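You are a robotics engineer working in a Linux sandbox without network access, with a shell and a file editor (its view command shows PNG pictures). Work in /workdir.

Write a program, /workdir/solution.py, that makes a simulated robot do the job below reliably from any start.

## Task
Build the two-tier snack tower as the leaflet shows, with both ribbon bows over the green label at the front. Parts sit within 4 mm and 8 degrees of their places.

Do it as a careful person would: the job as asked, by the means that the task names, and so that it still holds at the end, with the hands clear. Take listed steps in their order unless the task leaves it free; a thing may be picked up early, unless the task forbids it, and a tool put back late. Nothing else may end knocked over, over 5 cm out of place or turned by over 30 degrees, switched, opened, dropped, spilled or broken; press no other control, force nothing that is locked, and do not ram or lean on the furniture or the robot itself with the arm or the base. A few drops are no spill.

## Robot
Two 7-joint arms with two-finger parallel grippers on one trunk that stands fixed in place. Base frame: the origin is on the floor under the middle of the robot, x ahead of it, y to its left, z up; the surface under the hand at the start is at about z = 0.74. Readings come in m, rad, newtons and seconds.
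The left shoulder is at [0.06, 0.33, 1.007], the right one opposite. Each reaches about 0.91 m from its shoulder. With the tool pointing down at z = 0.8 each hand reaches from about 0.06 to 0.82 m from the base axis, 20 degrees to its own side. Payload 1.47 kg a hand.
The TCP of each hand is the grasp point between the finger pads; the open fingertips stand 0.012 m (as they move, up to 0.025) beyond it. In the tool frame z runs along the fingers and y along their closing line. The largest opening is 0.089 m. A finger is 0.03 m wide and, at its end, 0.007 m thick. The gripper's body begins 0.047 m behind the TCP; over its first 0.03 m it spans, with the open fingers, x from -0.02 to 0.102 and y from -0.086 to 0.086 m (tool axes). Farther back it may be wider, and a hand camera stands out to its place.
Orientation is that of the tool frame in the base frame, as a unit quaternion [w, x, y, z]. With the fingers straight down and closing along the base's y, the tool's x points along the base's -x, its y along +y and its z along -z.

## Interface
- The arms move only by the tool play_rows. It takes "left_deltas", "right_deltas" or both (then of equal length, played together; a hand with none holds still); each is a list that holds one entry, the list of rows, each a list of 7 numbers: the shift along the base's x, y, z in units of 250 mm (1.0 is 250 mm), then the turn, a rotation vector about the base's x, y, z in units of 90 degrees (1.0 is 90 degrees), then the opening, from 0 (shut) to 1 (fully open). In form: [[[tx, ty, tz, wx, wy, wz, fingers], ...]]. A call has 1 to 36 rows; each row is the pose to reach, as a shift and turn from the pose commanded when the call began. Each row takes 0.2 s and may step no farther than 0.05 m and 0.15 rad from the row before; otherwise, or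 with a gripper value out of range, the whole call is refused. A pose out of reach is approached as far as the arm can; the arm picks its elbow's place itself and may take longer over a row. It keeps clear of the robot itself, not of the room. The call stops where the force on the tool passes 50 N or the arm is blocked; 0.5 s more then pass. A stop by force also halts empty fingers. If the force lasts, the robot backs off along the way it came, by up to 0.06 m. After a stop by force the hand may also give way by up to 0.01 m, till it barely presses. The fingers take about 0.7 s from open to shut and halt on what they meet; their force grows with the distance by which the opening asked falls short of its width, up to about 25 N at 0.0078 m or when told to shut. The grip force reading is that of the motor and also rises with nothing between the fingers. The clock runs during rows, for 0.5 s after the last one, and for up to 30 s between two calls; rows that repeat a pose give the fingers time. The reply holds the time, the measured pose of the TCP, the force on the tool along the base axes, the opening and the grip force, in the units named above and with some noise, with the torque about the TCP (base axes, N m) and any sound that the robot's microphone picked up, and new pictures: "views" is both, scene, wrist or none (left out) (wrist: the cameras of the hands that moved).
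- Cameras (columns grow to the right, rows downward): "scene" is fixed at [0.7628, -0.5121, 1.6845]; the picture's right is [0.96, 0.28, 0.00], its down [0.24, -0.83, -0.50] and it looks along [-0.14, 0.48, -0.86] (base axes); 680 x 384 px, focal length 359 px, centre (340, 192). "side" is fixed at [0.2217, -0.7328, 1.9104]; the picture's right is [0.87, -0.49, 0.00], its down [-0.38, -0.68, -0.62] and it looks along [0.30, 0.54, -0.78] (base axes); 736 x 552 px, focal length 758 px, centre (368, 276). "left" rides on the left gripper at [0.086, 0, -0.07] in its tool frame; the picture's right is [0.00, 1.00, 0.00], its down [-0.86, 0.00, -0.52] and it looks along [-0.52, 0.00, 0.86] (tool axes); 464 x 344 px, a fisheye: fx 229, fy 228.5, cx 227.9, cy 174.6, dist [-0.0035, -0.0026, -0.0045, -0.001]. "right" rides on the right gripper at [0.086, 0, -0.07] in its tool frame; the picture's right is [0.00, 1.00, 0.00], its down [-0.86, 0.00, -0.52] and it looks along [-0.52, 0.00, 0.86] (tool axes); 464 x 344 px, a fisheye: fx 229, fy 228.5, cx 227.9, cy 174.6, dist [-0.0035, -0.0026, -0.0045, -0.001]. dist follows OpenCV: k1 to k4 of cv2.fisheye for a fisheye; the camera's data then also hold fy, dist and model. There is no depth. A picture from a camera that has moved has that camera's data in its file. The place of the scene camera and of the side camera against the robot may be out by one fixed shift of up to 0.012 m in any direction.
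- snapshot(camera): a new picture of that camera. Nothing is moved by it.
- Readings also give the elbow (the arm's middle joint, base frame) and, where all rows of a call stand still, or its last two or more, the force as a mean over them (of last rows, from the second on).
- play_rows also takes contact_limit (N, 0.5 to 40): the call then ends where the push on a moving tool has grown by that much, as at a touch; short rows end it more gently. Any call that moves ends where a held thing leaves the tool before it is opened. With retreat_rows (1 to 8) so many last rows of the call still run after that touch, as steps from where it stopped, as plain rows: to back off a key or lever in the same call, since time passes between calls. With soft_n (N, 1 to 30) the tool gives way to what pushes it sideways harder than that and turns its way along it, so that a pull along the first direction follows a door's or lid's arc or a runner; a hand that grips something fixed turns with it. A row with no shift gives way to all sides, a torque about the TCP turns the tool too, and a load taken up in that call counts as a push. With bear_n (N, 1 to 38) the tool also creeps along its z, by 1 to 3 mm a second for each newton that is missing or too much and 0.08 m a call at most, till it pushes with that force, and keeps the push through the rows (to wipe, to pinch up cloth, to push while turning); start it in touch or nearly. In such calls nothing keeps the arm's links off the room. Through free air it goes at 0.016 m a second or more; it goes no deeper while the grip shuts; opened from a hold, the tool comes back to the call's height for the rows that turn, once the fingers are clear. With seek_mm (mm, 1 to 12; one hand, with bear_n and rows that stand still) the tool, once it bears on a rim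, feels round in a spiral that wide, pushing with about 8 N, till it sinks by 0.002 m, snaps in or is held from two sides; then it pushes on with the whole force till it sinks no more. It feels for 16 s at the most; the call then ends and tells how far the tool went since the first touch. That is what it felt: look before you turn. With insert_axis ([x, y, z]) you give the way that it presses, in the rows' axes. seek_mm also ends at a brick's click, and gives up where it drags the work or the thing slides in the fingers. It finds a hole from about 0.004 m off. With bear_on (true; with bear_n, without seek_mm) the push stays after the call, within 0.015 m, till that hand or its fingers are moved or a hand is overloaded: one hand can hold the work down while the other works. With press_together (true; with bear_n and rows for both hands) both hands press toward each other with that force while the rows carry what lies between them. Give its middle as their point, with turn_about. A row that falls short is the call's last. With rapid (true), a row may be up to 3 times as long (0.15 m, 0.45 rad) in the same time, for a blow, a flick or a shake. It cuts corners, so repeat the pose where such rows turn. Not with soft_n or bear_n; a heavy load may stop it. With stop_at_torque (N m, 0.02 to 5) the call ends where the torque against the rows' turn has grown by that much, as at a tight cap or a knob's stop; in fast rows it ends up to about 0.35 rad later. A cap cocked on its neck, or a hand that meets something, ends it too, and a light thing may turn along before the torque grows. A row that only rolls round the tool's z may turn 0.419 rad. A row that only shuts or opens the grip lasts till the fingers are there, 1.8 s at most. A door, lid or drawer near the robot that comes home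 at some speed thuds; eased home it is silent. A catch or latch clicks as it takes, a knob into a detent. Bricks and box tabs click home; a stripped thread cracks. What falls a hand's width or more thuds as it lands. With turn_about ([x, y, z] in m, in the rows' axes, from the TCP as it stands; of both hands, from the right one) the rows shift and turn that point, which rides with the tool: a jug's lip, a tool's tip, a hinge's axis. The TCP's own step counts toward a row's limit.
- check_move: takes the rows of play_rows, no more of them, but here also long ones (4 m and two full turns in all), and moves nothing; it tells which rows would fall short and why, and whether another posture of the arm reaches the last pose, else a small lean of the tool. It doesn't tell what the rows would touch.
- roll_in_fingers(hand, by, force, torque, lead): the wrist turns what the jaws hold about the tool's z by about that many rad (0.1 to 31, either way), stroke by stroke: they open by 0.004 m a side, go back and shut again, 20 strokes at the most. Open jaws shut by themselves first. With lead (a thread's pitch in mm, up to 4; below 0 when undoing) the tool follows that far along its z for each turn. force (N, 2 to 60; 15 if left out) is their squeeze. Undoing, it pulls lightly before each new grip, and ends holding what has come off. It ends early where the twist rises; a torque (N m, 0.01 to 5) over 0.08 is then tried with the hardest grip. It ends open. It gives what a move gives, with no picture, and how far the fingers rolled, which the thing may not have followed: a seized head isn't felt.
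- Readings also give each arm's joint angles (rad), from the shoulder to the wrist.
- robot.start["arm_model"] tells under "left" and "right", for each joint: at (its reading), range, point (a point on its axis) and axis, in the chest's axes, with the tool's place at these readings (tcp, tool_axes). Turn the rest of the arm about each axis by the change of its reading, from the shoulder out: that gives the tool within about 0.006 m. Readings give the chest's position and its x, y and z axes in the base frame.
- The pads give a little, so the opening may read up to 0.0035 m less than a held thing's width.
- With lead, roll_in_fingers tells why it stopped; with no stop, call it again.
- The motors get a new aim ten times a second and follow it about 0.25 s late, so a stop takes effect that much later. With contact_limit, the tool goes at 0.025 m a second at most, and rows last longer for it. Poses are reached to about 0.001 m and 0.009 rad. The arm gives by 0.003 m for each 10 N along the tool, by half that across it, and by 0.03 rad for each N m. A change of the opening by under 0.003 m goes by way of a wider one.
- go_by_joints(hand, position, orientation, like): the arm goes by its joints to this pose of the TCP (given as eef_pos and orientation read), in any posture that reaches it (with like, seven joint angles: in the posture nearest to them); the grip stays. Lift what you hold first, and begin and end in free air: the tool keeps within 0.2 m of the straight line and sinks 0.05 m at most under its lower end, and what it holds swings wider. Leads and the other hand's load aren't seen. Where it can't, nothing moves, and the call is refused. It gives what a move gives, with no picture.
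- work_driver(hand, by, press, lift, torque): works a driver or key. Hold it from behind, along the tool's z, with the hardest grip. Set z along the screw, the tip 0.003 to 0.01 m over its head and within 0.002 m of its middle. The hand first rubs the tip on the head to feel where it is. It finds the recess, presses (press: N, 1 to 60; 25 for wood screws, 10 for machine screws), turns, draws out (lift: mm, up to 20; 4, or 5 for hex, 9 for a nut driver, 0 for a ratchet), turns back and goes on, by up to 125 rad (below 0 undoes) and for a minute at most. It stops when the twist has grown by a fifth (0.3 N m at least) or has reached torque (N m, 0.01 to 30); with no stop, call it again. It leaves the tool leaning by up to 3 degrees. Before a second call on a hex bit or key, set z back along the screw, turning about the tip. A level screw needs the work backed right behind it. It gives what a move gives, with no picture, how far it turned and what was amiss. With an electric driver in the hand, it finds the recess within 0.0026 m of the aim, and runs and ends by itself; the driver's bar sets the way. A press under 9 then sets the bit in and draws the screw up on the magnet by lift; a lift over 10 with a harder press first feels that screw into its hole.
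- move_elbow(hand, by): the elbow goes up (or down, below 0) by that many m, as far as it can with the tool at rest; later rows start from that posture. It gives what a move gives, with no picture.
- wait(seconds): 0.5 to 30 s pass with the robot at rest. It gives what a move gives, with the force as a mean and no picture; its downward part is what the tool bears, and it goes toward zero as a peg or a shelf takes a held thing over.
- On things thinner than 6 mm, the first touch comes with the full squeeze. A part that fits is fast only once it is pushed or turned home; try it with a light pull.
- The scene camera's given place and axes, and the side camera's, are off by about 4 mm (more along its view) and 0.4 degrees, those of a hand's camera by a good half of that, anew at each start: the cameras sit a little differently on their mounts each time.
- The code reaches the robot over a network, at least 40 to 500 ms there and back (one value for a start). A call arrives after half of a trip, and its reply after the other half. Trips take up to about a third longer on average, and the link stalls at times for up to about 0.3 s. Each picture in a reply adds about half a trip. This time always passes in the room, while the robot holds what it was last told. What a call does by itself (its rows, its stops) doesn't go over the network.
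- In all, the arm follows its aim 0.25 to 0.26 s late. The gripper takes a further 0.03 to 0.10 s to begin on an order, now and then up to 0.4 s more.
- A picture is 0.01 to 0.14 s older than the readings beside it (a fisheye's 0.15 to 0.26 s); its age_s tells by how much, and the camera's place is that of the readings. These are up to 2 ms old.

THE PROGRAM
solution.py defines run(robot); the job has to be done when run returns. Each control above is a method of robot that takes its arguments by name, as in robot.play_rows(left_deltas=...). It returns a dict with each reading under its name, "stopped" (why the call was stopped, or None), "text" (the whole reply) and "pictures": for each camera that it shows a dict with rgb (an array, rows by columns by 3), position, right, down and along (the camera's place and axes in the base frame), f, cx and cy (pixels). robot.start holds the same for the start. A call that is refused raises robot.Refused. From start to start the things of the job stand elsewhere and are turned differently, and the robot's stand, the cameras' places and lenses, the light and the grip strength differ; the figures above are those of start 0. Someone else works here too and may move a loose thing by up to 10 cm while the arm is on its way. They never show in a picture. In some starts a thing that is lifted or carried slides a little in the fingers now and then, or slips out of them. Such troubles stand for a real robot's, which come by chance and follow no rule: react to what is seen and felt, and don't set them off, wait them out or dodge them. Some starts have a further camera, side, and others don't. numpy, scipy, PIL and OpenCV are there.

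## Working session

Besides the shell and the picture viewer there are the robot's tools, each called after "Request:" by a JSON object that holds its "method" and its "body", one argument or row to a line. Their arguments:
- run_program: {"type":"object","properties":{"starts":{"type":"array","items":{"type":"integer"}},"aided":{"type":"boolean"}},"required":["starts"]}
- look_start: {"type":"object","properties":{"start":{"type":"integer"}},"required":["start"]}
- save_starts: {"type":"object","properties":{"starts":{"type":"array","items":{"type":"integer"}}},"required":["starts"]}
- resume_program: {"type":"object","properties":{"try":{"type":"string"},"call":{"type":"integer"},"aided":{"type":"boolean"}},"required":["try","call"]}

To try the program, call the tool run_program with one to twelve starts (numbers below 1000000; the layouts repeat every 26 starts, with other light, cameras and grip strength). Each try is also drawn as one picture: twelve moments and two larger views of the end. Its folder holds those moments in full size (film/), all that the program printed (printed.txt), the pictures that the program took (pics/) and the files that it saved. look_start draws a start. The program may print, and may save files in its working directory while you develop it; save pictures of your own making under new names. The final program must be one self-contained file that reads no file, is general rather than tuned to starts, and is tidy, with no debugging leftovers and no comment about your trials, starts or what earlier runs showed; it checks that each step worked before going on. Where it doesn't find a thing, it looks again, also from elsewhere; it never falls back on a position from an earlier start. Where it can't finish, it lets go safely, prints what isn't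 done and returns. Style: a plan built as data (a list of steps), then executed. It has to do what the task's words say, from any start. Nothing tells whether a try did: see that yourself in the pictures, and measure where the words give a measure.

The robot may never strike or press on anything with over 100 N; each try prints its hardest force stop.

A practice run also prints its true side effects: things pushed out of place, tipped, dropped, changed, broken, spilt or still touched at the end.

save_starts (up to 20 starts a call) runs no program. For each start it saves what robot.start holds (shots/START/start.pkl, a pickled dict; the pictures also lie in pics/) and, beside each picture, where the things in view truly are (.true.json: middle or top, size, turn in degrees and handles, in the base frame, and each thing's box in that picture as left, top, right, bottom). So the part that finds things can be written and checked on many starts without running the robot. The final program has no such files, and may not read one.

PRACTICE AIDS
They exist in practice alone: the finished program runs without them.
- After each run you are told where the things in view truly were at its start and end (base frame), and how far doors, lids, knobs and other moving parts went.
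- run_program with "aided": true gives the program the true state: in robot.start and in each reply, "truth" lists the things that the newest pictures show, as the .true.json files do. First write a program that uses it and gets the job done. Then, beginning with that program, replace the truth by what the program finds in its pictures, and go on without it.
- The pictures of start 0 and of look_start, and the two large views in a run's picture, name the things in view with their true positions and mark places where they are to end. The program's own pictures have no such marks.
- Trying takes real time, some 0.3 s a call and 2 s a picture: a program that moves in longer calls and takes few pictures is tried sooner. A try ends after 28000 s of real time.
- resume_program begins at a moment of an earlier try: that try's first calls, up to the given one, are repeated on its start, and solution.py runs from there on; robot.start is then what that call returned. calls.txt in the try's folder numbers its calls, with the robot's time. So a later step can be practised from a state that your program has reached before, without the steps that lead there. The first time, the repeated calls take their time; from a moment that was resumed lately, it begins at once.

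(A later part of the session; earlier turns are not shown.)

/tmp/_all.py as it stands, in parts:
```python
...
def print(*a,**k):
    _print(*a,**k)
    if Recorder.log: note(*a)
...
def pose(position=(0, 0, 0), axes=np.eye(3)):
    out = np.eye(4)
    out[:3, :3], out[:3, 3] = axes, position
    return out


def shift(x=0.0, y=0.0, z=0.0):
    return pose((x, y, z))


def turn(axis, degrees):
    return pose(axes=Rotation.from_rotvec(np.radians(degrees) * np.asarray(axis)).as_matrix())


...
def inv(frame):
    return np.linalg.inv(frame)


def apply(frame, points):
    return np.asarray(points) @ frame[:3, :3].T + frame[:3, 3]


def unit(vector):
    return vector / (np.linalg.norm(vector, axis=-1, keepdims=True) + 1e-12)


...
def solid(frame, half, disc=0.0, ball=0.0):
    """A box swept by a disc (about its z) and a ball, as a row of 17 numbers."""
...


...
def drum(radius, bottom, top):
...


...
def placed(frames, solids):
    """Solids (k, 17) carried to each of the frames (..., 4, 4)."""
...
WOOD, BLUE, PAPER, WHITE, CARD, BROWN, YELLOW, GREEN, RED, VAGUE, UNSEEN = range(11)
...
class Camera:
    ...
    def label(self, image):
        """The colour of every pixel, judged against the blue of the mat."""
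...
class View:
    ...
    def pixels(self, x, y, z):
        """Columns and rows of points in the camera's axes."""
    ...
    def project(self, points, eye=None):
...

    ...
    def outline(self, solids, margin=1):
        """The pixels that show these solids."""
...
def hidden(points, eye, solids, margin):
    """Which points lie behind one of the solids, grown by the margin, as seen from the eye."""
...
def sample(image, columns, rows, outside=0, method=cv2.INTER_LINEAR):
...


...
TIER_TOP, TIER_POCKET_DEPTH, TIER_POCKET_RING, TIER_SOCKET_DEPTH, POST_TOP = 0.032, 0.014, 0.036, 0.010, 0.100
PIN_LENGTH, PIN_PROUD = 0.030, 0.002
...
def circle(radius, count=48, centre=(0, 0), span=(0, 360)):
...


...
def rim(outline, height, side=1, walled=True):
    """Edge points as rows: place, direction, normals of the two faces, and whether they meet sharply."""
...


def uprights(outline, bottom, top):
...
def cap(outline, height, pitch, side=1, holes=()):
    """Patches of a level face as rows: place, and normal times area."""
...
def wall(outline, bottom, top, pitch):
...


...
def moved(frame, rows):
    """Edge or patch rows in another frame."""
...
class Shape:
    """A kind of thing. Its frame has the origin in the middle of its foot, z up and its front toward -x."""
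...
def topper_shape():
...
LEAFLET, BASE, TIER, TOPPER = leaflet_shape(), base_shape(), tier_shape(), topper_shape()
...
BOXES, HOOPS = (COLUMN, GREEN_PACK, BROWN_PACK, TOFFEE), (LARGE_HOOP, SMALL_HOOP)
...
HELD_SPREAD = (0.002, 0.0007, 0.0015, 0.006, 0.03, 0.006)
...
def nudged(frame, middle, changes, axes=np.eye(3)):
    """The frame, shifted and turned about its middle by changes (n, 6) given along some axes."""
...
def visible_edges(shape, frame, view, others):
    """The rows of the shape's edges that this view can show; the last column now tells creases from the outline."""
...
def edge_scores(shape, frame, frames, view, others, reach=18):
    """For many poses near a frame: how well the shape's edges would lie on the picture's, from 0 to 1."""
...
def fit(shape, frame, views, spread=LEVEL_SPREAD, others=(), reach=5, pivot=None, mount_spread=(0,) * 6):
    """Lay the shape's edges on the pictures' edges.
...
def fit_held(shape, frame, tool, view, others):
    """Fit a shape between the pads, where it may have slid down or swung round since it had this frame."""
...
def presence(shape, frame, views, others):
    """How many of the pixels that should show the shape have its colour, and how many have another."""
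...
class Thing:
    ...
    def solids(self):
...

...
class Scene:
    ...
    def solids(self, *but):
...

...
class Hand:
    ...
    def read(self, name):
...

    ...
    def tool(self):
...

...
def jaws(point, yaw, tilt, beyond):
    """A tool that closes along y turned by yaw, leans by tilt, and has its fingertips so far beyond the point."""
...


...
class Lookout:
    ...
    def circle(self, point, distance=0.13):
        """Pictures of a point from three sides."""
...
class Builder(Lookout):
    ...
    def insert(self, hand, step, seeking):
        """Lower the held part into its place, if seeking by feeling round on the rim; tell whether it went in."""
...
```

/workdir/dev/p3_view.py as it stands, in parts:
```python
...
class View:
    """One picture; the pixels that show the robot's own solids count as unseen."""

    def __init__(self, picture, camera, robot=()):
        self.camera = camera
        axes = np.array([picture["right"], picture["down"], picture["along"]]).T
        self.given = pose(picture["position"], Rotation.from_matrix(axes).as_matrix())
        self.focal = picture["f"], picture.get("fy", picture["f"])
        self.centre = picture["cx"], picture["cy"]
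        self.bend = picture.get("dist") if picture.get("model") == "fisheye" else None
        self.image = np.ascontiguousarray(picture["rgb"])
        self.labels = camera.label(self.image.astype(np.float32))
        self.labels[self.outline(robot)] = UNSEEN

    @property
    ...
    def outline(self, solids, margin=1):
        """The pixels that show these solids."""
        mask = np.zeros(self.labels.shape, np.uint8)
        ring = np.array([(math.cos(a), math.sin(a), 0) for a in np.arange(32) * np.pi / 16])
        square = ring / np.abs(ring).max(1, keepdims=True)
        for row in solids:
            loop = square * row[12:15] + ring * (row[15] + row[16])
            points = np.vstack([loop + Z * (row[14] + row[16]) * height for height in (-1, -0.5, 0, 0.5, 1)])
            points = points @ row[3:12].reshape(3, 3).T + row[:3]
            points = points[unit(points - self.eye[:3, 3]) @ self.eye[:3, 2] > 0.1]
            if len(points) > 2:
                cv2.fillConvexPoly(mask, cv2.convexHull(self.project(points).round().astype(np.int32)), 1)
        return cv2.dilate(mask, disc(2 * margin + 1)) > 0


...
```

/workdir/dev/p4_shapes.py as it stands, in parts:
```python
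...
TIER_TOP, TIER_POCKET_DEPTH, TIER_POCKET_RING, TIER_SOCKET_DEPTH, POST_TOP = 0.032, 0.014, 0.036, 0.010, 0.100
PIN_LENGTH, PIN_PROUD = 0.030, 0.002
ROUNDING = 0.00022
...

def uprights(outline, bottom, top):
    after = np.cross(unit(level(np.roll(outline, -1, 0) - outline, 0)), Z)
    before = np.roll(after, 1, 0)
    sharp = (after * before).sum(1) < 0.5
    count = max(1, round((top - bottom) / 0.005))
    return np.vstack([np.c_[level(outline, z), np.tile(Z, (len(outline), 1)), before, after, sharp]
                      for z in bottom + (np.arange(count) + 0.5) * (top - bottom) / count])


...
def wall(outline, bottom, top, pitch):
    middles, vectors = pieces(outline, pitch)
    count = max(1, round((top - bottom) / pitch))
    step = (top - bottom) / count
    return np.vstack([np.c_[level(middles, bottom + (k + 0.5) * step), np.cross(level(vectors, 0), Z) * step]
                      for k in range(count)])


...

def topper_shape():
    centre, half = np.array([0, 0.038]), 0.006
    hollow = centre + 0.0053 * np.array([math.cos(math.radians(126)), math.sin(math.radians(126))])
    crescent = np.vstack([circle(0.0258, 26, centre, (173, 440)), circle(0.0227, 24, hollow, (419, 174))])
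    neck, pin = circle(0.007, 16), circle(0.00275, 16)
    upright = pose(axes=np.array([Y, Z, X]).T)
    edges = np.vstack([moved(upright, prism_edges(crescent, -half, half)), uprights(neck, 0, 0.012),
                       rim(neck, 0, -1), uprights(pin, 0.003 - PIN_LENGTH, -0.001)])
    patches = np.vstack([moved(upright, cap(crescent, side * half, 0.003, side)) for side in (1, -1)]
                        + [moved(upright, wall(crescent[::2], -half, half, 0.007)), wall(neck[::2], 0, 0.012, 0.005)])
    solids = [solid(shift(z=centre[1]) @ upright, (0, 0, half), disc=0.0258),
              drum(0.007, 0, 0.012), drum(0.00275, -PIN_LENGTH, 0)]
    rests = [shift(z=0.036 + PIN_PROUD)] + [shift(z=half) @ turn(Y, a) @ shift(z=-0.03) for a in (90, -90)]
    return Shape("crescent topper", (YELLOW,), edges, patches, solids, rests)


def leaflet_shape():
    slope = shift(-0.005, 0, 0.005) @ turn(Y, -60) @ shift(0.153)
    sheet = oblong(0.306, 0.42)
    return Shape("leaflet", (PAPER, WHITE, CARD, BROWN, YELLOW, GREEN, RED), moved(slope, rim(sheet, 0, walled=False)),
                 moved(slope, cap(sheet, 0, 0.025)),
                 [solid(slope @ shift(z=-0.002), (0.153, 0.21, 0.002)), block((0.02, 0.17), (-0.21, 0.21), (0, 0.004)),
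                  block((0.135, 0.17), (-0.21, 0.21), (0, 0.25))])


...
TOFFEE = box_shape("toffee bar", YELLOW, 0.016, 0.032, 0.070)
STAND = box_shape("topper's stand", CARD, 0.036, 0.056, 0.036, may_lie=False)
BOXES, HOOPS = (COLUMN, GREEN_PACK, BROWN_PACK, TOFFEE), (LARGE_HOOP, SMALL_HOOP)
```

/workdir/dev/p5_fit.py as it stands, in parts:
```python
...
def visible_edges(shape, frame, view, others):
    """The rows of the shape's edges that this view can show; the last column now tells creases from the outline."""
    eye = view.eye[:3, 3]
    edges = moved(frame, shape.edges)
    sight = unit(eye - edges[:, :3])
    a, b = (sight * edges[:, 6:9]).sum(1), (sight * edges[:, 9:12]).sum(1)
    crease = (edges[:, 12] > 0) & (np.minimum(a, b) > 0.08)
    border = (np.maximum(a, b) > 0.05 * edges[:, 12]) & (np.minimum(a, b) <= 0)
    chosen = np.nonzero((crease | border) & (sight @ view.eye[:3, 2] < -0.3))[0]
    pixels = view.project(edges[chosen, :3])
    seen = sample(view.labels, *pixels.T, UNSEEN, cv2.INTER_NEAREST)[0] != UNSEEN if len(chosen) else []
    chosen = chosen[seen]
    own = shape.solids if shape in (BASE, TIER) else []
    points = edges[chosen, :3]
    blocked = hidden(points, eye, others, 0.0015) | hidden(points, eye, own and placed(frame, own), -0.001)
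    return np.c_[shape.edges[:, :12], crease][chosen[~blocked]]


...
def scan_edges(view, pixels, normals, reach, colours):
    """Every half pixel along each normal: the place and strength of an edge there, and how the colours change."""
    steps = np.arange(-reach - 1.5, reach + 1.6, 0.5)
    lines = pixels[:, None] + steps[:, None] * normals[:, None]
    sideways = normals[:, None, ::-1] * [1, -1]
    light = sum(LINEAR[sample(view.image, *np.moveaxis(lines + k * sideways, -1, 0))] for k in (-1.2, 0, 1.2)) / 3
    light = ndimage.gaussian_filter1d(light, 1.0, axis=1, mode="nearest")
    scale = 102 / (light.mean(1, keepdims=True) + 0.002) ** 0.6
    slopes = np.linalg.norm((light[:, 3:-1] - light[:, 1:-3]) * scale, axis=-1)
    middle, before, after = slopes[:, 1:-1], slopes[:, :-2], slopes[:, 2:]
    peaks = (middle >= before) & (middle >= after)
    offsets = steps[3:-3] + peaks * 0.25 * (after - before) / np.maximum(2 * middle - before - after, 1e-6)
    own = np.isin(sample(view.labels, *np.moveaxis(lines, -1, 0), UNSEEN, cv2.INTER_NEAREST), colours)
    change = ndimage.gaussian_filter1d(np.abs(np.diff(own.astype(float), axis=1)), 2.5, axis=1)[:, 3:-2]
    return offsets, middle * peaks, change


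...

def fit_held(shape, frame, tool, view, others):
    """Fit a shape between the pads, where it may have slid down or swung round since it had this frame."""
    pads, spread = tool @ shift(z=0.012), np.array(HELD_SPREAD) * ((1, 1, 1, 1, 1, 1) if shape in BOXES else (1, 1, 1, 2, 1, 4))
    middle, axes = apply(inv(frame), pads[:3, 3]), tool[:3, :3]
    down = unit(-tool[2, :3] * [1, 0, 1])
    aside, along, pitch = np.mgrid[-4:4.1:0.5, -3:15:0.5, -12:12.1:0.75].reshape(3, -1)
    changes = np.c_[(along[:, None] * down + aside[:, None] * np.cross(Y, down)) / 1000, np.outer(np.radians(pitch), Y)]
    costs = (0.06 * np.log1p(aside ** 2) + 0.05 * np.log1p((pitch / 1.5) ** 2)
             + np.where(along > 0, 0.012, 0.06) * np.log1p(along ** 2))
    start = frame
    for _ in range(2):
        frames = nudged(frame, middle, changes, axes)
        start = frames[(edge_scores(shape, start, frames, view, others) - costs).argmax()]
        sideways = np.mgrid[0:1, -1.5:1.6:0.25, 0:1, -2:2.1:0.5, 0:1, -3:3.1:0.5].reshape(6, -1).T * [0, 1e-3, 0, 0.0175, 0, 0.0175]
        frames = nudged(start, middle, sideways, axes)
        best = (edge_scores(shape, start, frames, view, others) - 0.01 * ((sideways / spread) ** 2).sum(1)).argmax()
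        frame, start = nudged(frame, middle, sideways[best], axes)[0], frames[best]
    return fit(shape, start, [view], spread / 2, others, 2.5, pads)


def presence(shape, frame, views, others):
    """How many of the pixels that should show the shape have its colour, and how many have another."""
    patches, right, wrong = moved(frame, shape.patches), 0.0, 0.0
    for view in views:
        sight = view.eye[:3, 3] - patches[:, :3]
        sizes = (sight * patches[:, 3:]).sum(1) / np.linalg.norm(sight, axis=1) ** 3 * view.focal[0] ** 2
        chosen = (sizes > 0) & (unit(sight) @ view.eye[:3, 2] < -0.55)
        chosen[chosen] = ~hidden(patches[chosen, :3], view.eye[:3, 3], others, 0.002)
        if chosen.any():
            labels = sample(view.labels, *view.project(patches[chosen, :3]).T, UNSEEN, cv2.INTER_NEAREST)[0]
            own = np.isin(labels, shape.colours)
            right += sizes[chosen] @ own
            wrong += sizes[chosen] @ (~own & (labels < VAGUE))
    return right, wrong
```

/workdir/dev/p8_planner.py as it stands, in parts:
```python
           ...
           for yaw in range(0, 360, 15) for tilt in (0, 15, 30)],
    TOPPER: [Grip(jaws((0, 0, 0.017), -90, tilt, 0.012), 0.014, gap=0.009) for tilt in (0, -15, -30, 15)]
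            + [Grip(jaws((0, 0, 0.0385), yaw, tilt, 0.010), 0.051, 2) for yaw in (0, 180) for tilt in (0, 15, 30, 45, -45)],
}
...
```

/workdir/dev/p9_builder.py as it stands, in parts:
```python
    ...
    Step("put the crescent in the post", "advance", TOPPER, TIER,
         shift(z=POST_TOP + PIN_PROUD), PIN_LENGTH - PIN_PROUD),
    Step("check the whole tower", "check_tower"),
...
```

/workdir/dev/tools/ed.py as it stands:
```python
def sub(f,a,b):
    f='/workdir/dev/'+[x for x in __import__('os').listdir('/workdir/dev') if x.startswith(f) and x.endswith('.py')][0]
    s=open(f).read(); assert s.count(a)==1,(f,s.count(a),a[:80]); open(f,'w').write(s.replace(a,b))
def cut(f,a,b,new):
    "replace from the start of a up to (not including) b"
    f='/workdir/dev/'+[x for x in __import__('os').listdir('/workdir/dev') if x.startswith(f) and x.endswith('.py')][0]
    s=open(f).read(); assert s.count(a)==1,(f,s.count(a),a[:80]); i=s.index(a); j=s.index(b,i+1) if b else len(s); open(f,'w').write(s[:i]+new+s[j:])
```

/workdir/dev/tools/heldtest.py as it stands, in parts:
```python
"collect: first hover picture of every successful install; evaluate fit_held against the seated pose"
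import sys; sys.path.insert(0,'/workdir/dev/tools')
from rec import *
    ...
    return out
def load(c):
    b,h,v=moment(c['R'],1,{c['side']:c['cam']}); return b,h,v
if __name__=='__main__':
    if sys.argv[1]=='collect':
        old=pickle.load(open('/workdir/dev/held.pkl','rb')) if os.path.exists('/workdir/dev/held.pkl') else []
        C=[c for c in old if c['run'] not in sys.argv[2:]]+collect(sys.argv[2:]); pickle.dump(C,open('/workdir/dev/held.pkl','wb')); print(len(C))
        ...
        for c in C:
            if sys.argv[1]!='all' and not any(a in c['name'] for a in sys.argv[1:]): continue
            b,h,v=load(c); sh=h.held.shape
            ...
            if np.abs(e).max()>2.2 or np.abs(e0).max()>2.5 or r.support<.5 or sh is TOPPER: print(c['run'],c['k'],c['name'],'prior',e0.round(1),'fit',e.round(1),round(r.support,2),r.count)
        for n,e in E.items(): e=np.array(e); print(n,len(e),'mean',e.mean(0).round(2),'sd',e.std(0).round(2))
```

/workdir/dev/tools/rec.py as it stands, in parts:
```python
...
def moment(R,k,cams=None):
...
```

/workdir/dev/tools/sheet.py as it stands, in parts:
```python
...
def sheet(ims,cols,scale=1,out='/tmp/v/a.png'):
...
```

```bash
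cd /workdir/dev; mkdir -p old/016 && cp p*.py old/016/; python3 - <<'E'
import sys; sys.path.insert(0,'tools')
from ed import *
sub('p3','''    """One picture; the pixels that show the robot's own solids count as unseen."""''','''    """One picture with the colour of each pixel. In `labels`, those before the robot's own solids count as unseen."""''')
sub('p3','''        self.labels = camera.label(self.image.astype(np.float32))
        self.labels[self.outline(robot)] = UNSEEN
''','''        self.colours, self.robot = camera.label(self.image.astype(np.float32)), robot
        self.labels = np.where(self.outline(robot), UNSEEN, self.colours)
''')
sub('p3','mask = np.zeros(self.labels.shape, np.uint8)','mask = np.zeros_like(self.colours)')
sub('p5','''    seen = sample(view.labels, *pixels.T, UNSEEN, cv2.INTER_NEAREST)[0] != UNSEEN if len(chosen) else []
''','''    seen = sample(view.colours, *pixels.T, UNSEEN, cv2.INTER_NEAREST)[0] != UNSEEN if len(chosen) else []
''')
sub('p5','''    blocked = hidden(points, eye, others, 0.0015) | hidden(points, eye, own and placed(frame, own), -0.001)
''','''    blocked = hidden(points, eye, [*others, *view.robot], 0.0015) | hidden(points, eye, own and placed(frame, own), -0.001)
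''')
sub('p5','own = np.isin(sample(view.labels, *np.moveaxis(lines','own = np.isin(sample(view.colours, *np.moveaxis(lines')
E
python3 tools/heldtest.py all | cut -c1-150 | grep -v 014_
```

```text
015_start26 71 green pack prior [ 1.6 -0.8 -7.8] fit [ 2.  -0.7 -6.8] 0.59 51
015_start26 98 green pack prior [ 3.4  0.5 -6.1] fit [ 2.7  0.1 -2.7] 0.5 52
015_start26 125 green pack prior [-0.2 -0.2  0.7] fit [-1.6 -0.1  4.2] 0.78 50
015_start26 146 green pack prior [-1.2  0.1  3.2] fit [-1.2  0.1  2.5] 0.73 52
015_start26 164 brown pack prior [ 1.4  0.7 -3.6] fit [-0.2  0.8 -0.8] 0.8 50
015_start26 181 brown pack prior [  0.8   0.2 -11.8] fit [ 0.7  0.3 -6.6] 0.88 51
015_start26 203 brown pack prior [ 0.4  0.6 -3.5] fit [-0.4  0.  -0.8] 0.82 51
015_start26 240 brown pack prior [ 1.8 -0.5 -3.4] fit [ 0.5 -0.2 -0.3] 0.82 50
015_start26 258 large hoop prior [ 3.6  3.3 -6.3] fit [ 2.8  2.3 -5.1] 0.3 148
015_start26 279 upper tier prior [-0.   1.  -0.1] fit [ 0.8  2.3 -0.2] 0.99 140
015_start26 299 toffee bar prior [ 1.4 -0.2 -3.4] fit [ 0.5  0.4 -1.7] 0.76 41
015_start26 394 small hoop prior [-0.3  0.4 -1.4] fit [-0.7 -0.8 -1.1] 0.45 206
015_start26 441 crescent topper prior [ 1.4 -0.9 -0.9] fit [ 0.7  0.1 -0.2] 0.71 92
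015_start35 355 brown pack prior [-3.8 -1.5  0.2] fit [-4.4 -1.2  0.4] 0.84 51
015_start35 476 toffee bar prior [-0.1  0.9 -3.9] fit [-0.3  0.4 -4.4] 0.92 39
015_start35 515 crescent topper prior [-0.1 -0.3 -0.2] fit [ 0.5  0.1 -0.2] 0.82 44
015_start31 65 card column prior [-0.9 -0.7 -0.3] fit [-0.7 -0.4 -2.4] 0.94 70
015_start31 120 green pack prior [-1.6  0.4 -4.5] fit [-0.4  0.4 -5.9] 0.9 51
016_start30 191 green pack prior [-0.8  0.3 -3.1] fit [-0.9  0.1  0.9] 0.95 43
016_start44 458 crescent topper prior [-0.2 -0.3 -0.8] fit [-0.3 -0.6 -0.2] 0.79 29
016_start45 411 large hoop prior [ 2.1  3.8 -2.2] fit [-0.4  0.3  1.2] 0.92 151
016_start45 626 crescent topper prior [ 0.4  1.1 -0.3] fit [ 1.7 -0.9  0.8] 0.72 39
016_start55 49 card column prior [-1.2  0.2 -8.6] fit [-1.6  0.9 -2.6] 0.8 70
016_start55 112 green pack prior [-0.3  0.3 -2.6] fit [-0.6  0.4 -1.9] 0.94 52
016_start55 603 toffee bar prior [-0.2 -2.2 -7.2] fit [ 0.9 -3.2 -3. ] 0.85 41
016_start55 625 toffee bar prior [-2.   1.5 -8.8] fit [-1.5  0.8  0.4] 1.0 43
016_start55 648 toffee bar prior [ 0.1  0.2 -1.4] fit [-0.7 -0.3  2.5] 0.78 41
016_start55 688 crescent topper prior [-0.6 -0.7 -0.6] fit [ 0.1 -0.1 -0.5] 0.57 46
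016_start57 126 green pack prior [ 0.3 -0.5 -0.5] fit [ 4.6  0.  -0.6] 0.65 51
card column 13 mean [-0.48  0.63  0.08  0.91] sd [0.52 2.25 1.15 0.04]
green pack 45 mean [-0.05  0.02  0.35  0.87] sd [1.14 0.47 2.02 0.1 ]
brown pack 35 mean [-0.15  0.   -0.03  0.9 ] sd [0.86 0.54 1.19 0.05]
large hoop 8 mean [ 0.43  0.14 -0.07  0.83] sd [1.01 0.86 1.96 0.2 ]
upper tier 8 mean [ 0.45  0.59 -0.5   0.99] sd [0.9  0.72 0.41 0.01]
toffee bar 29 mean [-2.35 -3.5  -2.69  0.87] sd [ 7.5  10.85  7.2   0.08]
small hoop 6 mean [ 0.23 -0.15 -0.98  0.84] sd [0.55 0.75 0.19 0.17]
crescent topper 5 mean [ 0.52 -0.29 -0.08  0.72] sd [0.68 0.39 0.43 0.09]
```

```bash
cd /workdir/dev; cat > tools/heldshow.py <<'E'
import sys; sys.path.insert(0,'/workdir/dev/tools')
from heldtest import *
C=pickle.load(open('/workdir/dev/held.pkl','rb')); ims=[]
for a in sys.argv[1:]:
    run,k=a.split(':'); c=[c for c in C if c['run'].endswith(run) and c['k']==int(k)][0]
    b,h,v=load(c); sh=h.held.shape; r=fit_held(sh,h.tool@h.held.frame,h.tool,v,b.scene.solids())
    K=2 if sh in BOXES or sh is TOPPER else 1
    im=cv2.resize(v.image,None,fx=K,fy=K,interpolation=cv2.INTER_CUBIC)
    for f,col in((h.tool@inv(c['seat'])@c['place'],(0,255,255)),(r.frame,(255,0,255))):
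        e=visible_edges(sh,f,v,())
        for q in (v.project(apply(f,e[:,:3]))+.5)*K-.5: cv2.circle(im,tuple((q*4).round().astype(int).tolist()),4,col,-1,cv2.LINE_AA,2)
    im=im[K*130:K*330,K*135:K*325] if K==2 else cv2.resize(im[:,68:394],(380,400))
    im=im.copy(); cv2.putText(im,a,(5,20),0,.6,(255,255,255),2); ims.append(im)
sheet(ims,4)
E
python3 tools/heldshow.py 26:71 26:98 26:181 26:125 57:126 35:355 26:258 26:394
```

```text
(no output)
```

View /tmp/v/a.png

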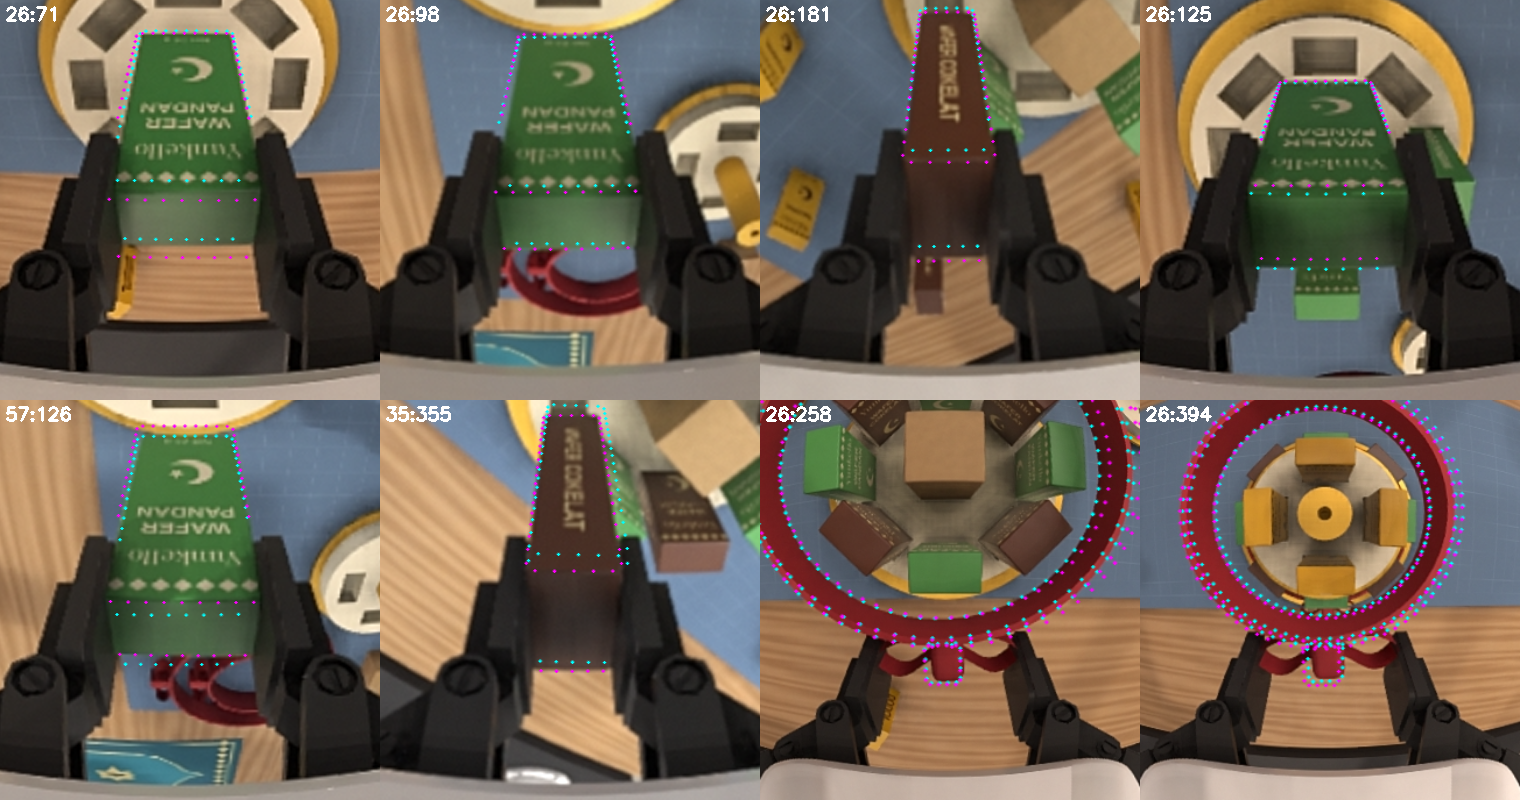

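```bash
cd /workdir/dev; python3 - <<'E'
import sys; sys.path.insert(0,'tools')
from ed import *
cut('p5','def fit_held(','def presence(','''def fit_held(shape, frame, tool, view, others):
    """Fit a shape between the pads, where it may have slid or swung round since it had this frame."""
    play = 1 if shape in BOXES else 2
    pads, spread = tool @ shift(z=0.012), np.array(HELD_SPREAD) * (1, play, 1, play, 1, play ** 2)
    middle, axes = apply(inv(frame), pads[:3, 3]), tool[:3, :3]
    down = unit(-tool[2, :3] * [1, 0, 1])
    aside, along, pitch = np.mgrid[-5:5.1:0.5, -7:14:0.5, -12:12.1:0.75].reshape(3, -1)
    slides = np.c_[(along[:, None] * down + aside[:, None] * np.cross(Y, down)) / 1000, np.outer(np.radians(pitch), Y)]
    costs = K1 * np.log1p(aside ** 2 + (pitch / 1.5) ** 2 + (along / np.where(along > 0, K2, 1)) ** 2)
    sways = np.mgrid[0:1, -1.5:1.6:0.25, 0:1, -2:2.1:0.5, 0:1, -3 * play:3.1 * play:0.5].reshape(6, -1).T
    sways *= [0, 1e-3 * play, 0, 0.0175 * play, 0, 0.0175]
    start = frame
    for _ in range(2):
        frames = nudged(frame, middle, slides, axes)
        start = frames[(edge_scores(shape, start, frames, view, others) - costs).argmax()]
        frames = nudged(start, middle, sways, axes)
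        best = (edge_scores(shape, start, frames, view, others) - K3 * np.log1p(((sways / spread) ** 2).sum(1))).argmax()
        frame, start = nudged(frame, middle, sways[best], axes)[0], frames[best]
    return fit(shape, start, [view], spread / 2, others, 2.5, pads)


import os
K1,K2,K3=eval(os.environ.get('K','0.04,3,0.03'))
''')
sub('p4','''def uprights(outline, bottom, top):''','''def uprights(outline, bottom, top, pitch=0.005):''')
sub('p4','count = max(1, round((top - bottom) / 0.005))','count = max(1, round((top - bottom) / pitch))')
cut('p4','def topper_shape():','def leaflet_shape','''def topper_shape():
    centre, half = np.array([0, 0.040]), 0.006
    hollow = centre + 0.0053 * np.array([math.cos(math.radians(126)), math.sin(math.radians(126))])
    crescent = np.vstack([circle(0.0258, 26, centre, (173, 440)), circle(0.0227, 24, hollow, (419, 174))])
    neck, pin = circle(0.007, 16), circle(0.00275, 16)
    upright = pose(axes=np.array([Y, Z, X]).T)
    blade = [rim(crescent, half), rim(crescent, -half, -1), uprights(crescent, -half, half, 0.002)]
    edges = np.vstack([moved(upright, np.vstack(blade)), uprights(neck, 0, 0.012), rim(neck, 0, -1),
                       uprights(pin, 0.004 - PIN_LENGTH, -0.002, 0.003), rim(circle(0.001, 12), -PIN_LENGTH, -1)])
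    patches = np.vstack([moved(upright, cap(crescent, side * half, 0.003, side)) for side in (1, -1)]
                        + [moved(upright, wall(crescent[::2], -half, half, 0.007)), wall(neck[::2], 0, 0.014, 0.005),
                           wall(pin[::4], -PIN_LENGTH, 0, 0.005)])
    solids = [solid(shift(z=centre[1]) @ upright, (0, 0, half), disc=0.0258),
              drum(0.007, 0, 0.014), drum(0.00275, -PIN_LENGTH, 0)]
    rests = [shift(z=STAND_TOP)] + [shift(z=0.0068) @ turn(Y, a) @ shift(z=-0.02) for a in (90, -90)]
    return Shape("crescent topper", (YELLOW,), edges, patches, solids, rests)


''')
sub('p4','PIN_LENGTH, PIN_PROUD = 0.030, 0.002','PIN_LENGTH, STAND_TOP = 0.028, 0.036')
sub('p4','0.036, 0.056, 0.036, may_lie','0.036, 0.056, STAND_TOP, may_lie')
sub('p9','shift(z=POST_TOP + PIN_PROUD), PIN_LENGTH - PIN_PROUD),','shift(z=POST_TOP), PIN_LENGTH),')
sub('p8','jaws((0, 0, 0.017), -90','jaws((0, 0, 0.019), -90')
sub('p8','jaws((0, 0, 0.0385), yaw','jaws((0, 0, 0.0405), yaw')
s=open('tools/heldtest.py').read()
s=s.replace('''def load(c):
    b,h,v=moment(c['R'],1,{c['side']:c['cam']}); return b,h,v''','''def load(c):
    b,h,v=moment(c['R'],1,{c['side']:c['cam']})
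    if h.held.shape is TOPPER and c['run']<'017' and not c.get('fixed'): h.held.frame=h.held.frame@shift(z=-.002); c['place']=c['place']@shift(z=-.002); c['fixed']=1
    return b,h,v''').replace("if sys.argv[1]!='all'","if c['run']=='014_start19' or c['run']=='014_start9': continue\n            if sys.argv[1]!='all'").replace("print(n,len(e),'mean'","print(n,len(e),'mabs',np.abs(e).mean(0).round(2),'mean'")
open('tools/heldtest.py','w').write(s)
E
(K=0.04,3,0.03 python3 tools/heldtest.py all > /tmp/h1.txt &  K=0.025,3,0.02 python3 tools/heldtest.py all > /tmp/h2.txt; wait); cut -c1-150 /tmp/h1.txt; echo; tail -8 /tmp/h2.txt
```

```text
015_start26 71 green pack prior [ 1.6 -0.8 -7.8] fit [ 1.5 -0.7 -5.8] 0.68 53
015_start26 98 green pack prior [ 3.4  0.5 -6.1] fit [-0.3  1.   1. ] 0.88 52
015_start26 125 green pack prior [-0.2 -0.2  0.7] fit [-0.3  0.2  2.2] 0.84 49
015_start26 146 green pack prior [-1.2  0.1  3.2] fit [-1.2  0.3  2.6] 0.75 52
015_start26 164 brown pack prior [ 1.4  0.7 -3.6] fit [-0.2  1.1 -1.2] 0.65 51
015_start26 181 brown pack prior [  0.8   0.2 -11.8] fit [ 0.3  0.2 -4.6] 0.93 45
015_start26 203 brown pack prior [ 0.4  0.6 -3.5] fit [-0.6  0.  -0.4] 0.87 45
015_start26 240 brown pack prior [ 1.8 -0.5 -3.4] fit [ 0.5  0.1 -0.3] 0.8 51
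015_start26 258 large hoop prior [ 3.6  3.3 -6.3] fit [ 1.8  1.8 -3.4] 0.34 148
015_start26 279 upper tier prior [-0.   1.  -0.1] fit [ 0.8  2.3 -0.2] 0.99 140
015_start26 299 toffee bar prior [ 1.4 -0.2 -3.4] fit [-0.1  0.3 -0.4] 0.88 41
015_start26 394 small hoop prior [-0.3  0.4 -1.4] fit [-0.7 -0.8 -1.1] 0.46 206
015_start26 441 crescent topper prior [ 1.4 -0.9 -0.9] fit [ 1.4  0.3 -0.9] 0.67 120
015_start35 250 green pack prior [ 0.3 -0.6 -2.1] fit [-2.3 -0.1 -0.2] 0.82 50
015_start35 318 brown pack prior [ 1.2 -0.9  0.4] fit [ 8.3 -0.7 -3.3] 0.57 53
015_start35 355 brown pack prior [-3.8 -1.5  0.2] fit [-4.4 -1.2  0.4] 0.84 51
015_start35 476 toffee bar prior [-0.1  0.9 -3.9] fit [-0.3  0.4 -4.4] 0.92 39
015_start35 515 crescent topper prior [-0.2 -0.3 -0.2] fit [-0.   0.   0.3] 0.7 66
015_start31 120 green pack prior [-1.6  0.4 -4.5] fit [-0.4  0.4 -5.9] 0.9 51
016_start30 191 green pack prior [-0.8  0.3 -3.1] fit [-0.9  0.1  1.1] 0.98 43
016_start30 342 large hoop prior [ 1.8  1.1 -2.2] fit [-1.3  1.1  2.9] 0.51 150
016_start34 90 green pack prior [-0.7 -0.6  0.2] fit [-5.6 -0.5  3.1] 0.56 43
016_start44 159 green pack prior [ 1.2 -1.2  0.2] fit [ 3.7  0.3 -1. ] 0.61 51
016_start44 195 brown pack prior [-0.8 -1.2 -0.2] fit [ 4.9 -0.9 -2.7] 0.64 53
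016_start44 458 crescent topper prior [-0.2 -0.3 -0.8] fit [-1.4 -0.5 -0.3] 0.63 52
016_start45 115 green pack prior [ 1.3  1.1 -0.2] fit [ 8.7  1.1 -3.8] 0.53 53
016_start45 411 large hoop prior [ 2.1  3.8 -2.2] fit [-0.6  0.1  1.1] 0.9 151
016_start45 491 toffee bar prior [ 0.4 -0.3 -0.1] fit [ 5.7 -0.3 -1.3] 0.66 38
016_start45 626 crescent topper prior [ 0.4  1.2 -0.3] fit [ 2.1 -0.7 -1. ] 0.67 67
016_start55 49 card column prior [-1.2  0.2 -8.6] fit [-1.5  0.9 -2. ] 0.91 69
016_start55 112 green pack prior [-0.3  0.3 -2.6] fit [-0.6  0.4 -1.9] 0.94 52
016_start55 220 brown pack prior [-1.3  0.8  0.5] fit [-11.8   0.7   3.6] 0.49 43
016_start55 603 toffee bar prior [-0.2 -2.2 -7.2] fit [-0.3 -2.6 -0.7] 0.79 43
016_start55 625 toffee bar prior [-2.   1.5 -8.8] fit [-1.6  1.   0.9] 1.0 44
016_start55 688 crescent topper prior [-0.6 -0.6 -0.6] fit [ 0.4 -0.3 -0. ] 0.69 70
016_start57 126 green pack prior [ 0.3 -0.5 -0.5] fit [ 4.9 -0.4 -1. ] 0.65 51
card column 10 mabs [0.48 0.35 0.82 0.92] mean [-0.46  0.13 -0.02  0.92] sd [0.45 0.46 1.07 0.03]
green pack 38 mabs [1.09 0.41 1.22 0.86] mean [0.11 0.08 0.02 0.86] sd [2.08 0.5  1.83 0.11]
brown pack 31 mabs [1.24 0.47 0.77 0.86] mean [-0.14  0.07 -0.08  0.86] sd [2.87 0.57 1.37 0.12]
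large hoop 7 mabs [0.66 0.65 1.38 0.76] mean [0.01 0.18 0.3  0.76] sd [0.89 0.82 1.78 0.22]
upper tier 7 mabs [0.82 0.74 0.54 0.99] mean [ 0.31  0.73 -0.46  0.99] sd [0.88 0.7  0.42 0.01]
toffee bar 24 mabs [0.75 0.49 0.86 0.88] mean [0.25 0.11 0.02 0.88] sd [1.31 0.72 1.2  0.09]
small hoop 6 mabs [0.55 0.65 0.98 0.84] mean [ 0.22 -0.12 -0.98  0.84] sd [0.55 0.76 0.2  0.17]
crescent topper 5 mabs [1.06 0.37 0.5  0.67] mean [ 0.47 -0.24 -0.39  0.67] sd [1.21 0.36 0.5  0.02]

card column 10 mabs [0.48 0.39 0.84 0.91] mean [-0.48  0.14 -0.01  0.91] sd [0.43 0.48 1.08 0.04]
green pack 38 mabs [1.15 0.47 1.42 0.87] mean [ 0.28  0.01 -0.01  0.87] sd [2.24 0.59 1.98 0.13]
brown pack 31 mabs [1.54 0.47 1.12 0.85] mean [-0.51 -0.04  0.02  0.85] sd [3.2  0.59 1.81 0.13]
large hoop 7 mabs [0.4  1.1  1.15 0.71] mean [ 0.15  0.63 -0.34  0.71] sd [0.49 1.5  1.37 0.23]
upper tier 7 mabs [0.83 0.73 0.52 0.99] mean [ 0.31  0.73 -0.44  0.99] sd [0.89 0.7  0.44 0.01]
toffee bar 24 mabs [1.14 0.5  1.45 0.87] mean [ 0.44  0.17 -0.09  0.87] sd [2.21 0.77 1.98 0.09]
small hoop 6 mabs [0.54 0.65 0.98 0.84] mean [ 0.21 -0.12 -0.98  0.84] sd [0.54 0.76 0.19 0.17]
crescent topper 5 mabs [0.94 0.33 0.68 0.69] mean [ 0.92 -0.29 -0.04  0.69] sd [0.92 0.3  0.76 0.03]
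```

```bash
cd /workdir/dev; python3 - <<'E'
import sys; sys.path.insert(0,'tools')
from ed import *
cut('p5','def fit_held(','def presence(','''def fit_held(shape, frame, tool, view, others):
    """Fit a shape between the pads, where it may have slid or swung round since it had this frame.

    The search is run with more and more readiness to believe in a slide; the best fit counts.
    """
    play = 1 if shape in BOXES else 2
    pads, spread = tool @ shift(z=0.012), np.array(HELD_SPREAD) * (1, play, 1, play, 1, play ** 2)
    middle, axes = apply(inv(frame), pads[:3, 3]), tool[:3, :3]
    down = unit(-tool[2, :3] * [1, 0, 1])
    aside, along, pitch = np.mgrid[-5:5.1:0.5, -7:14:0.5, -12:12.1:0.75].reshape(3, -1)
    slides = np.c_[(along[:, None] * down + aside[:, None] * np.cross(Y, down)) / 1000, np.outer(np.radians(pitch), Y)]
    doubts = np.log1p(aside ** 2 + (pitch / 1.5) ** 2 + (along / np.where(along > 0, 3, 1)) ** 2)
    sways = np.mgrid[0:1, -1.5:1.6:0.25, 0:1, -2:2.1:0.5, 0:1, -3 * play:3.1 * play:0.5].reshape(6, -1).T
    sways *= [0, 1e-3 * play, 0, 0.0175 * play, 0, 0.0175]
    strains, found, start = np.log1p(((sways / spread) ** 2).sum(1)), [], frame
    for caution in K1:
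        frames = nudged(frame, middle, slides, axes)
        slide = (edge_scores(shape, start, frames, view, others) - caution * doubts).argmax()
        start, frames = frames[slide], nudged(frames[slide], middle, sways, axes)
        sway = (edge_scores(shape, start, frames, view, others) - K3 * strains).argmax()
        result = fit(shape, frames[sway], [view], spread / 2, others, 2.5, pads)
        found.append((result.support - K2 * doubts[slide], result))
        frame, start = nudged(frame, middle, sways[sway], axes)[0], frames[sway]
    return max(found, key=lambda pair: pair[0])[1]


import os
K1,K2,K3=eval(os.environ.get('K','(1,.1,.05,.025,.015),0.02,0.03'))
''')
E
(python3 tools/heldtest.py all > /tmp/h1.txt &  K='(1,.08,.04,.04,.02),0.012,0.02' python3 tools/heldtest.py all > /tmp/h2.txt; wait); cut -c1-150 /tmp/h1.txt; echo; tail -8 /tmp/h2.txt
```

```text
015_start26 71 green pack prior [ 1.6 -0.8 -7.8] fit [ 1.3 -0.6 -5.3] 0.7 53
015_start26 98 green pack prior [ 3.4  0.5 -6.1] fit [ 4.   0.1 -1.5] 0.62 50
015_start26 146 green pack prior [-1.2  0.1  3.2] fit [ 0.4  0.2 -0.6] 0.94 50
015_start26 164 brown pack prior [ 1.4  0.7 -3.6] fit [-0.4  0.9  0. ] 0.95 42
015_start26 181 brown pack prior [  0.8   0.2 -11.8] fit [ 0.3  0.2 -4.6] 0.93 45
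015_start26 203 brown pack prior [ 0.4  0.6 -3.5] fit [-1.1 -0.1  1.5] 0.91 43
015_start26 240 brown pack prior [ 1.8 -0.5 -3.4] fit [ 0.2 -0.2  0.6] 0.88 41
015_start26 258 large hoop prior [ 3.6  3.3 -6.3] fit [-3.4 -1.6  2. ] 0.55 154
015_start26 279 upper tier prior [-0.   1.  -0.1] fit [ 0.8  2.5 -0.1] 0.99 142
015_start26 299 toffee bar prior [ 1.4 -0.2 -3.4] fit [-0.1  0.3 -0.4] 0.88 41
015_start26 394 small hoop prior [-0.3  0.4 -1.4] fit [-0.9 -0.8 -0.9] 0.46 206
015_start26 441 crescent topper prior [ 1.4 -0.9 -0.9] fit [ 0.8  0.1 -0.4] 0.66 118
015_start35 154 green pack prior [0.  0.2 0.3] fit [-1.2 -0.7  2.7] 0.96 50
015_start35 355 brown pack prior [-3.8 -1.5  0.2] fit [-4.4 -1.2  0.4] 0.84 51
015_start35 417 toffee bar prior [-0.3 -0.8  0.4] fit [-0.2 -0.2  2.4] 0.95 41
015_start35 476 toffee bar prior [-0.1  0.9 -3.9] fit [-0.3  0.4 -4.4] 0.92 39
015_start35 497 small hoop prior [-1.1 -1.6  1.8] fit [-0.1  1.1  1.3] 0.47 205
015_start35 515 crescent topper prior [-0.2 -0.3 -0.2] fit [ 0.3  0.1 -0.2] 0.73 66
015_start31 120 green pack prior [-1.6  0.4 -4.5] fit [-0.7  0.4 -5.3] 0.94 51
016_start30 191 green pack prior [-0.8  0.3 -3.1] fit [-0.9  0.1  1.1] 0.98 43
016_start34 111 green pack prior [-1.  -0.4 -0.4] fit [-2.2  0.1  2.3] 0.96 50
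016_start44 398 toffee bar prior [0.7 0.4 0.3] fit [-0.5  0.5  2.3] 0.88 41
016_start44 458 crescent topper prior [-0.2 -0.3 -0.8] fit [-1.1 -0.5 -0.8] 0.63 52
016_start45 411 large hoop prior [ 2.1  3.8 -2.2] fit [ 1.4 -1.9 -1.2] 0.49 144
016_start45 608 small hoop prior [-0.3 -0.6  1.3] fit [-0.  -1.3  1.8] 0.45 206
016_start45 626 crescent topper prior [ 0.4  1.2 -0.3] fit [ 1.8 -0.7 -0.4] 0.67 67
016_start55 49 card column prior [-1.2  0.2 -8.6] fit [-1.5  0.9 -2. ] 0.91 69
016_start55 112 green pack prior [-0.3  0.3 -2.6] fit [-0.7  0.4 -1.5] 0.96 52
016_start55 603 toffee bar prior [-0.2 -2.2 -7.2] fit [ 1.1 -3.1 -3.4] 0.88 40
016_start55 625 toffee bar prior [-2.   1.5 -8.8] fit [-1.6  0.7  0.9] 1.0 43
016_start55 669 small hoop prior [-0.1 -0.2  1.8] fit [ 0.5 -1.8  1.6] 0.48 204
016_start55 688 crescent topper prior [-0.6 -0.6 -0.6] fit [ 0.3 -0.4 -0.4] 0.62 68
card column 10 mabs [0.45 0.35 0.77 0.93] mean [-0.4   0.12 -0.08  0.93] sd [0.47 0.45 1.02 0.03]
green pack 38 mabs [0.56 0.39 1.1  0.91] mean [-0.01  0.07  0.21  0.91] sd [0.91 0.49 1.6  0.07]
brown pack 31 mabs [0.47 0.41 0.53 0.92] mean [-0.26  0.02  0.21  0.92] sd [0.88 0.52 0.95 0.04]
large hoop 7 mabs [0.86 0.76 0.98 0.79] mean [-0.25 -0.76  0.53  0.79] sd [1.38 0.63 1.   0.17]
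upper tier 7 mabs [0.83 0.76 0.54 0.99] mean [ 0.3   0.76 -0.46  0.99] sd [0.89 0.76 0.45 0.01]
toffee bar 24 mabs [0.56 0.53 1.14 0.91] mean [0.04 0.12 0.1  0.91] sd [0.66 0.79 1.55 0.06]
small hoop 6 mabs [0.37 1.19 1.32 0.61] mean [-0.04 -0.37  0.26  0.61] sd [0.49 1.2  1.33 0.21]
crescent topper 5 mabs [0.87 0.33 0.44 0.66] mean [ 0.44 -0.28 -0.44  0.66] sd [0.94 0.3  0.18 0.04]

card column 10 mabs [0.45 0.35 0.77 0.93] mean [-0.4   0.12 -0.08  0.93] sd [0.47 0.45 1.02 0.03]
green pack 38 mabs [0.57 0.4  1.12 0.91] mean [-0.01  0.02 -0.03  0.91] sd [0.93 0.5  1.76 0.08]
brown pack 31 mabs [0.46 0.42 0.46 0.92] mean [-0.23  0.    0.1   0.92] sd [0.87 0.54 0.93 0.04]
large hoop 7 mabs [0.49 0.84 0.94 0.78] mean [ 0.28 -0.84 -0.05  0.78] sd [0.55 0.69 1.09 0.2 ]
upper tier 7 mabs [0.83 0.76 0.54 0.99] mean [ 0.3   0.76 -0.46  0.99] sd [0.89 0.76 0.45 0.01]
toffee bar 24 mabs [0.59 0.51 1.08 0.91] mean [0.01 0.08 0.12 0.91] sd [0.71 0.82 1.57 0.06]
small hoop 6 mabs [0.3  1.74 1.32 0.62] mean [ 0.06 -0.91  0.28  0.62] sd [0.34 1.83 1.33 0.22]
crescent topper 5 mabs [1.09 0.54 0.61 0.66] mean [ 0.66 -0.43 -0.61  0.66] sd [1.11 0.51 0.33 0.04]
```

```bash
cd /workdir/dev; cat > /tmp/t33.py <<'E'
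import sys,time; sys.path.insert(0,'/workdir/dev/tools')
from heldtest import *
C=pickle.load(open('/workdir/dev/held.pkl','rb')); rng=np.random.default_rng(0)
for c in C:
    if 'hoop' not in c['name']: continue
    b,h,v=load(c); sh=h.held.shape; F=h.tool@h.held.frame; pads=h.tool@shift(z=.012); mid=apply(inv(F),pads[:3,3])
    t=time.time(); sp=np.array([.002,.001,.002,.02,.03,.03])
    res=[fit(sh,f,[v],sp,b.scene.solids(),6,pads) for f in nudged(F,mid,rng.normal(size=(30,6))*sp*(np.arange(30)>0)[:,None],h.tool[:3,:3])]
    r=max(res,key=lambda r:r.support); D=inv(pads)@r.frame@inv(F)@pads
    e=c['seat'][:3,:3].T@((c['seat']@inv(h.tool)@r.frame)[:3,3]-c['place'][:3,3])*1e3
    print(c['run'],c['k'],c['name'],'first %.2f best %.2f'%(res[0].support,r.support),sum(x.support>r.support-.07 for x in res),(D[:3,3]*1e3).round(1),np.degrees(Rotation.from_matrix(D[:3,:3]).as_rotvec()).round(1),'err',e.round(1),round(time.time()-t,1))
E
python3 /tmp/t33.py
```

```text
015_start26 258 large hoop first 0.69 best 0.95 9 [-2.5  1.8  2.8] [ 0.9 -2.5 -2.8] err [-1.  -0.2  0.7] 0.4
015_start26 394 small hoop first 0.89 best 0.91 15 [-0.3  0.7  2.5] [ 1.  -0.6 -2.7] err [-1.  -2.5  1.7] 0.5
015_start35 380 large hoop first 0.90 best 0.93 28 [-0.9  0.6  1.8] [-0.2  1.2 -0.4] err [-0.5 -0.6  1.1] 0.4
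015_start35 497 small hoop first 0.91 best 0.93 28 [ 0.8  0.2 -0.7] [-0.6  1.8  0.5] err [ 0.7 -0.6 -1.1] 0.5
016_start30 342 large hoop first 0.89 best 0.92 25 [-0.7 -0.5  0.4] [ 0.5 -1.9 -0.1] err [-0.4  0.   1.4] 0.4
016_start30 538 small hoop first 0.91 best 0.91 26 [-0.   0.4 -0.8] [0.5 0.7 0.7] err [ 0.6  1.4 -0.9] 0.5
016_start44 308 large hoop first 0.91 best 0.93 29 [-0.5  0.3  1.1] [-0.1  1.  -0.4] err [ 0.3 -0.4 -0.4] 0.4
016_start44 439 small hoop first 0.93 best 0.94 27 [0.6 0.5 0.6] [0.5 1.9 0.7] err [-0.3 -0.7 -1.3] 0.5
016_start45 411 large hoop first 0.93 best 0.94 20 [-1.   0.3  0.3] [ 0.7 -1.9 -1.9] err [-0.5  0.4  1.2] 0.4
016_start45 608 small hoop first 0.93 best 0.95 26 [ 0.  -0.3 -0.7] [0.1 1.1 1.1] err [ 0.4  0.2 -0.7] 0.5
016_start55 542 large hoop first 0.90 best 0.92 24 [-0.9 -0.7  1.7] [0.3 0.9 0.6] err [-0.1 -0.3  0.4] 0.4
016_start55 669 small hoop first 0.92 best 0.94 27 [ 0.3 -0.5 -1.4] [0.5 1.1 0.8] err [ 0.8 -0.2 -0.8] 0.5
014_start19 300 large hoop first 0.92 best 0.93 26 [0.4 0.8 1.8] [ 0.2  0.9 -0.4] err [ 1.  -0.2  0.4] 0.4
014_start5 260 large hoop first 0.91 best 0.93 29 [-1.3  0.6  1.2] [ 0.3  1.2 -0.2] err [-0.3 -0.4  0.2] 0.4
```

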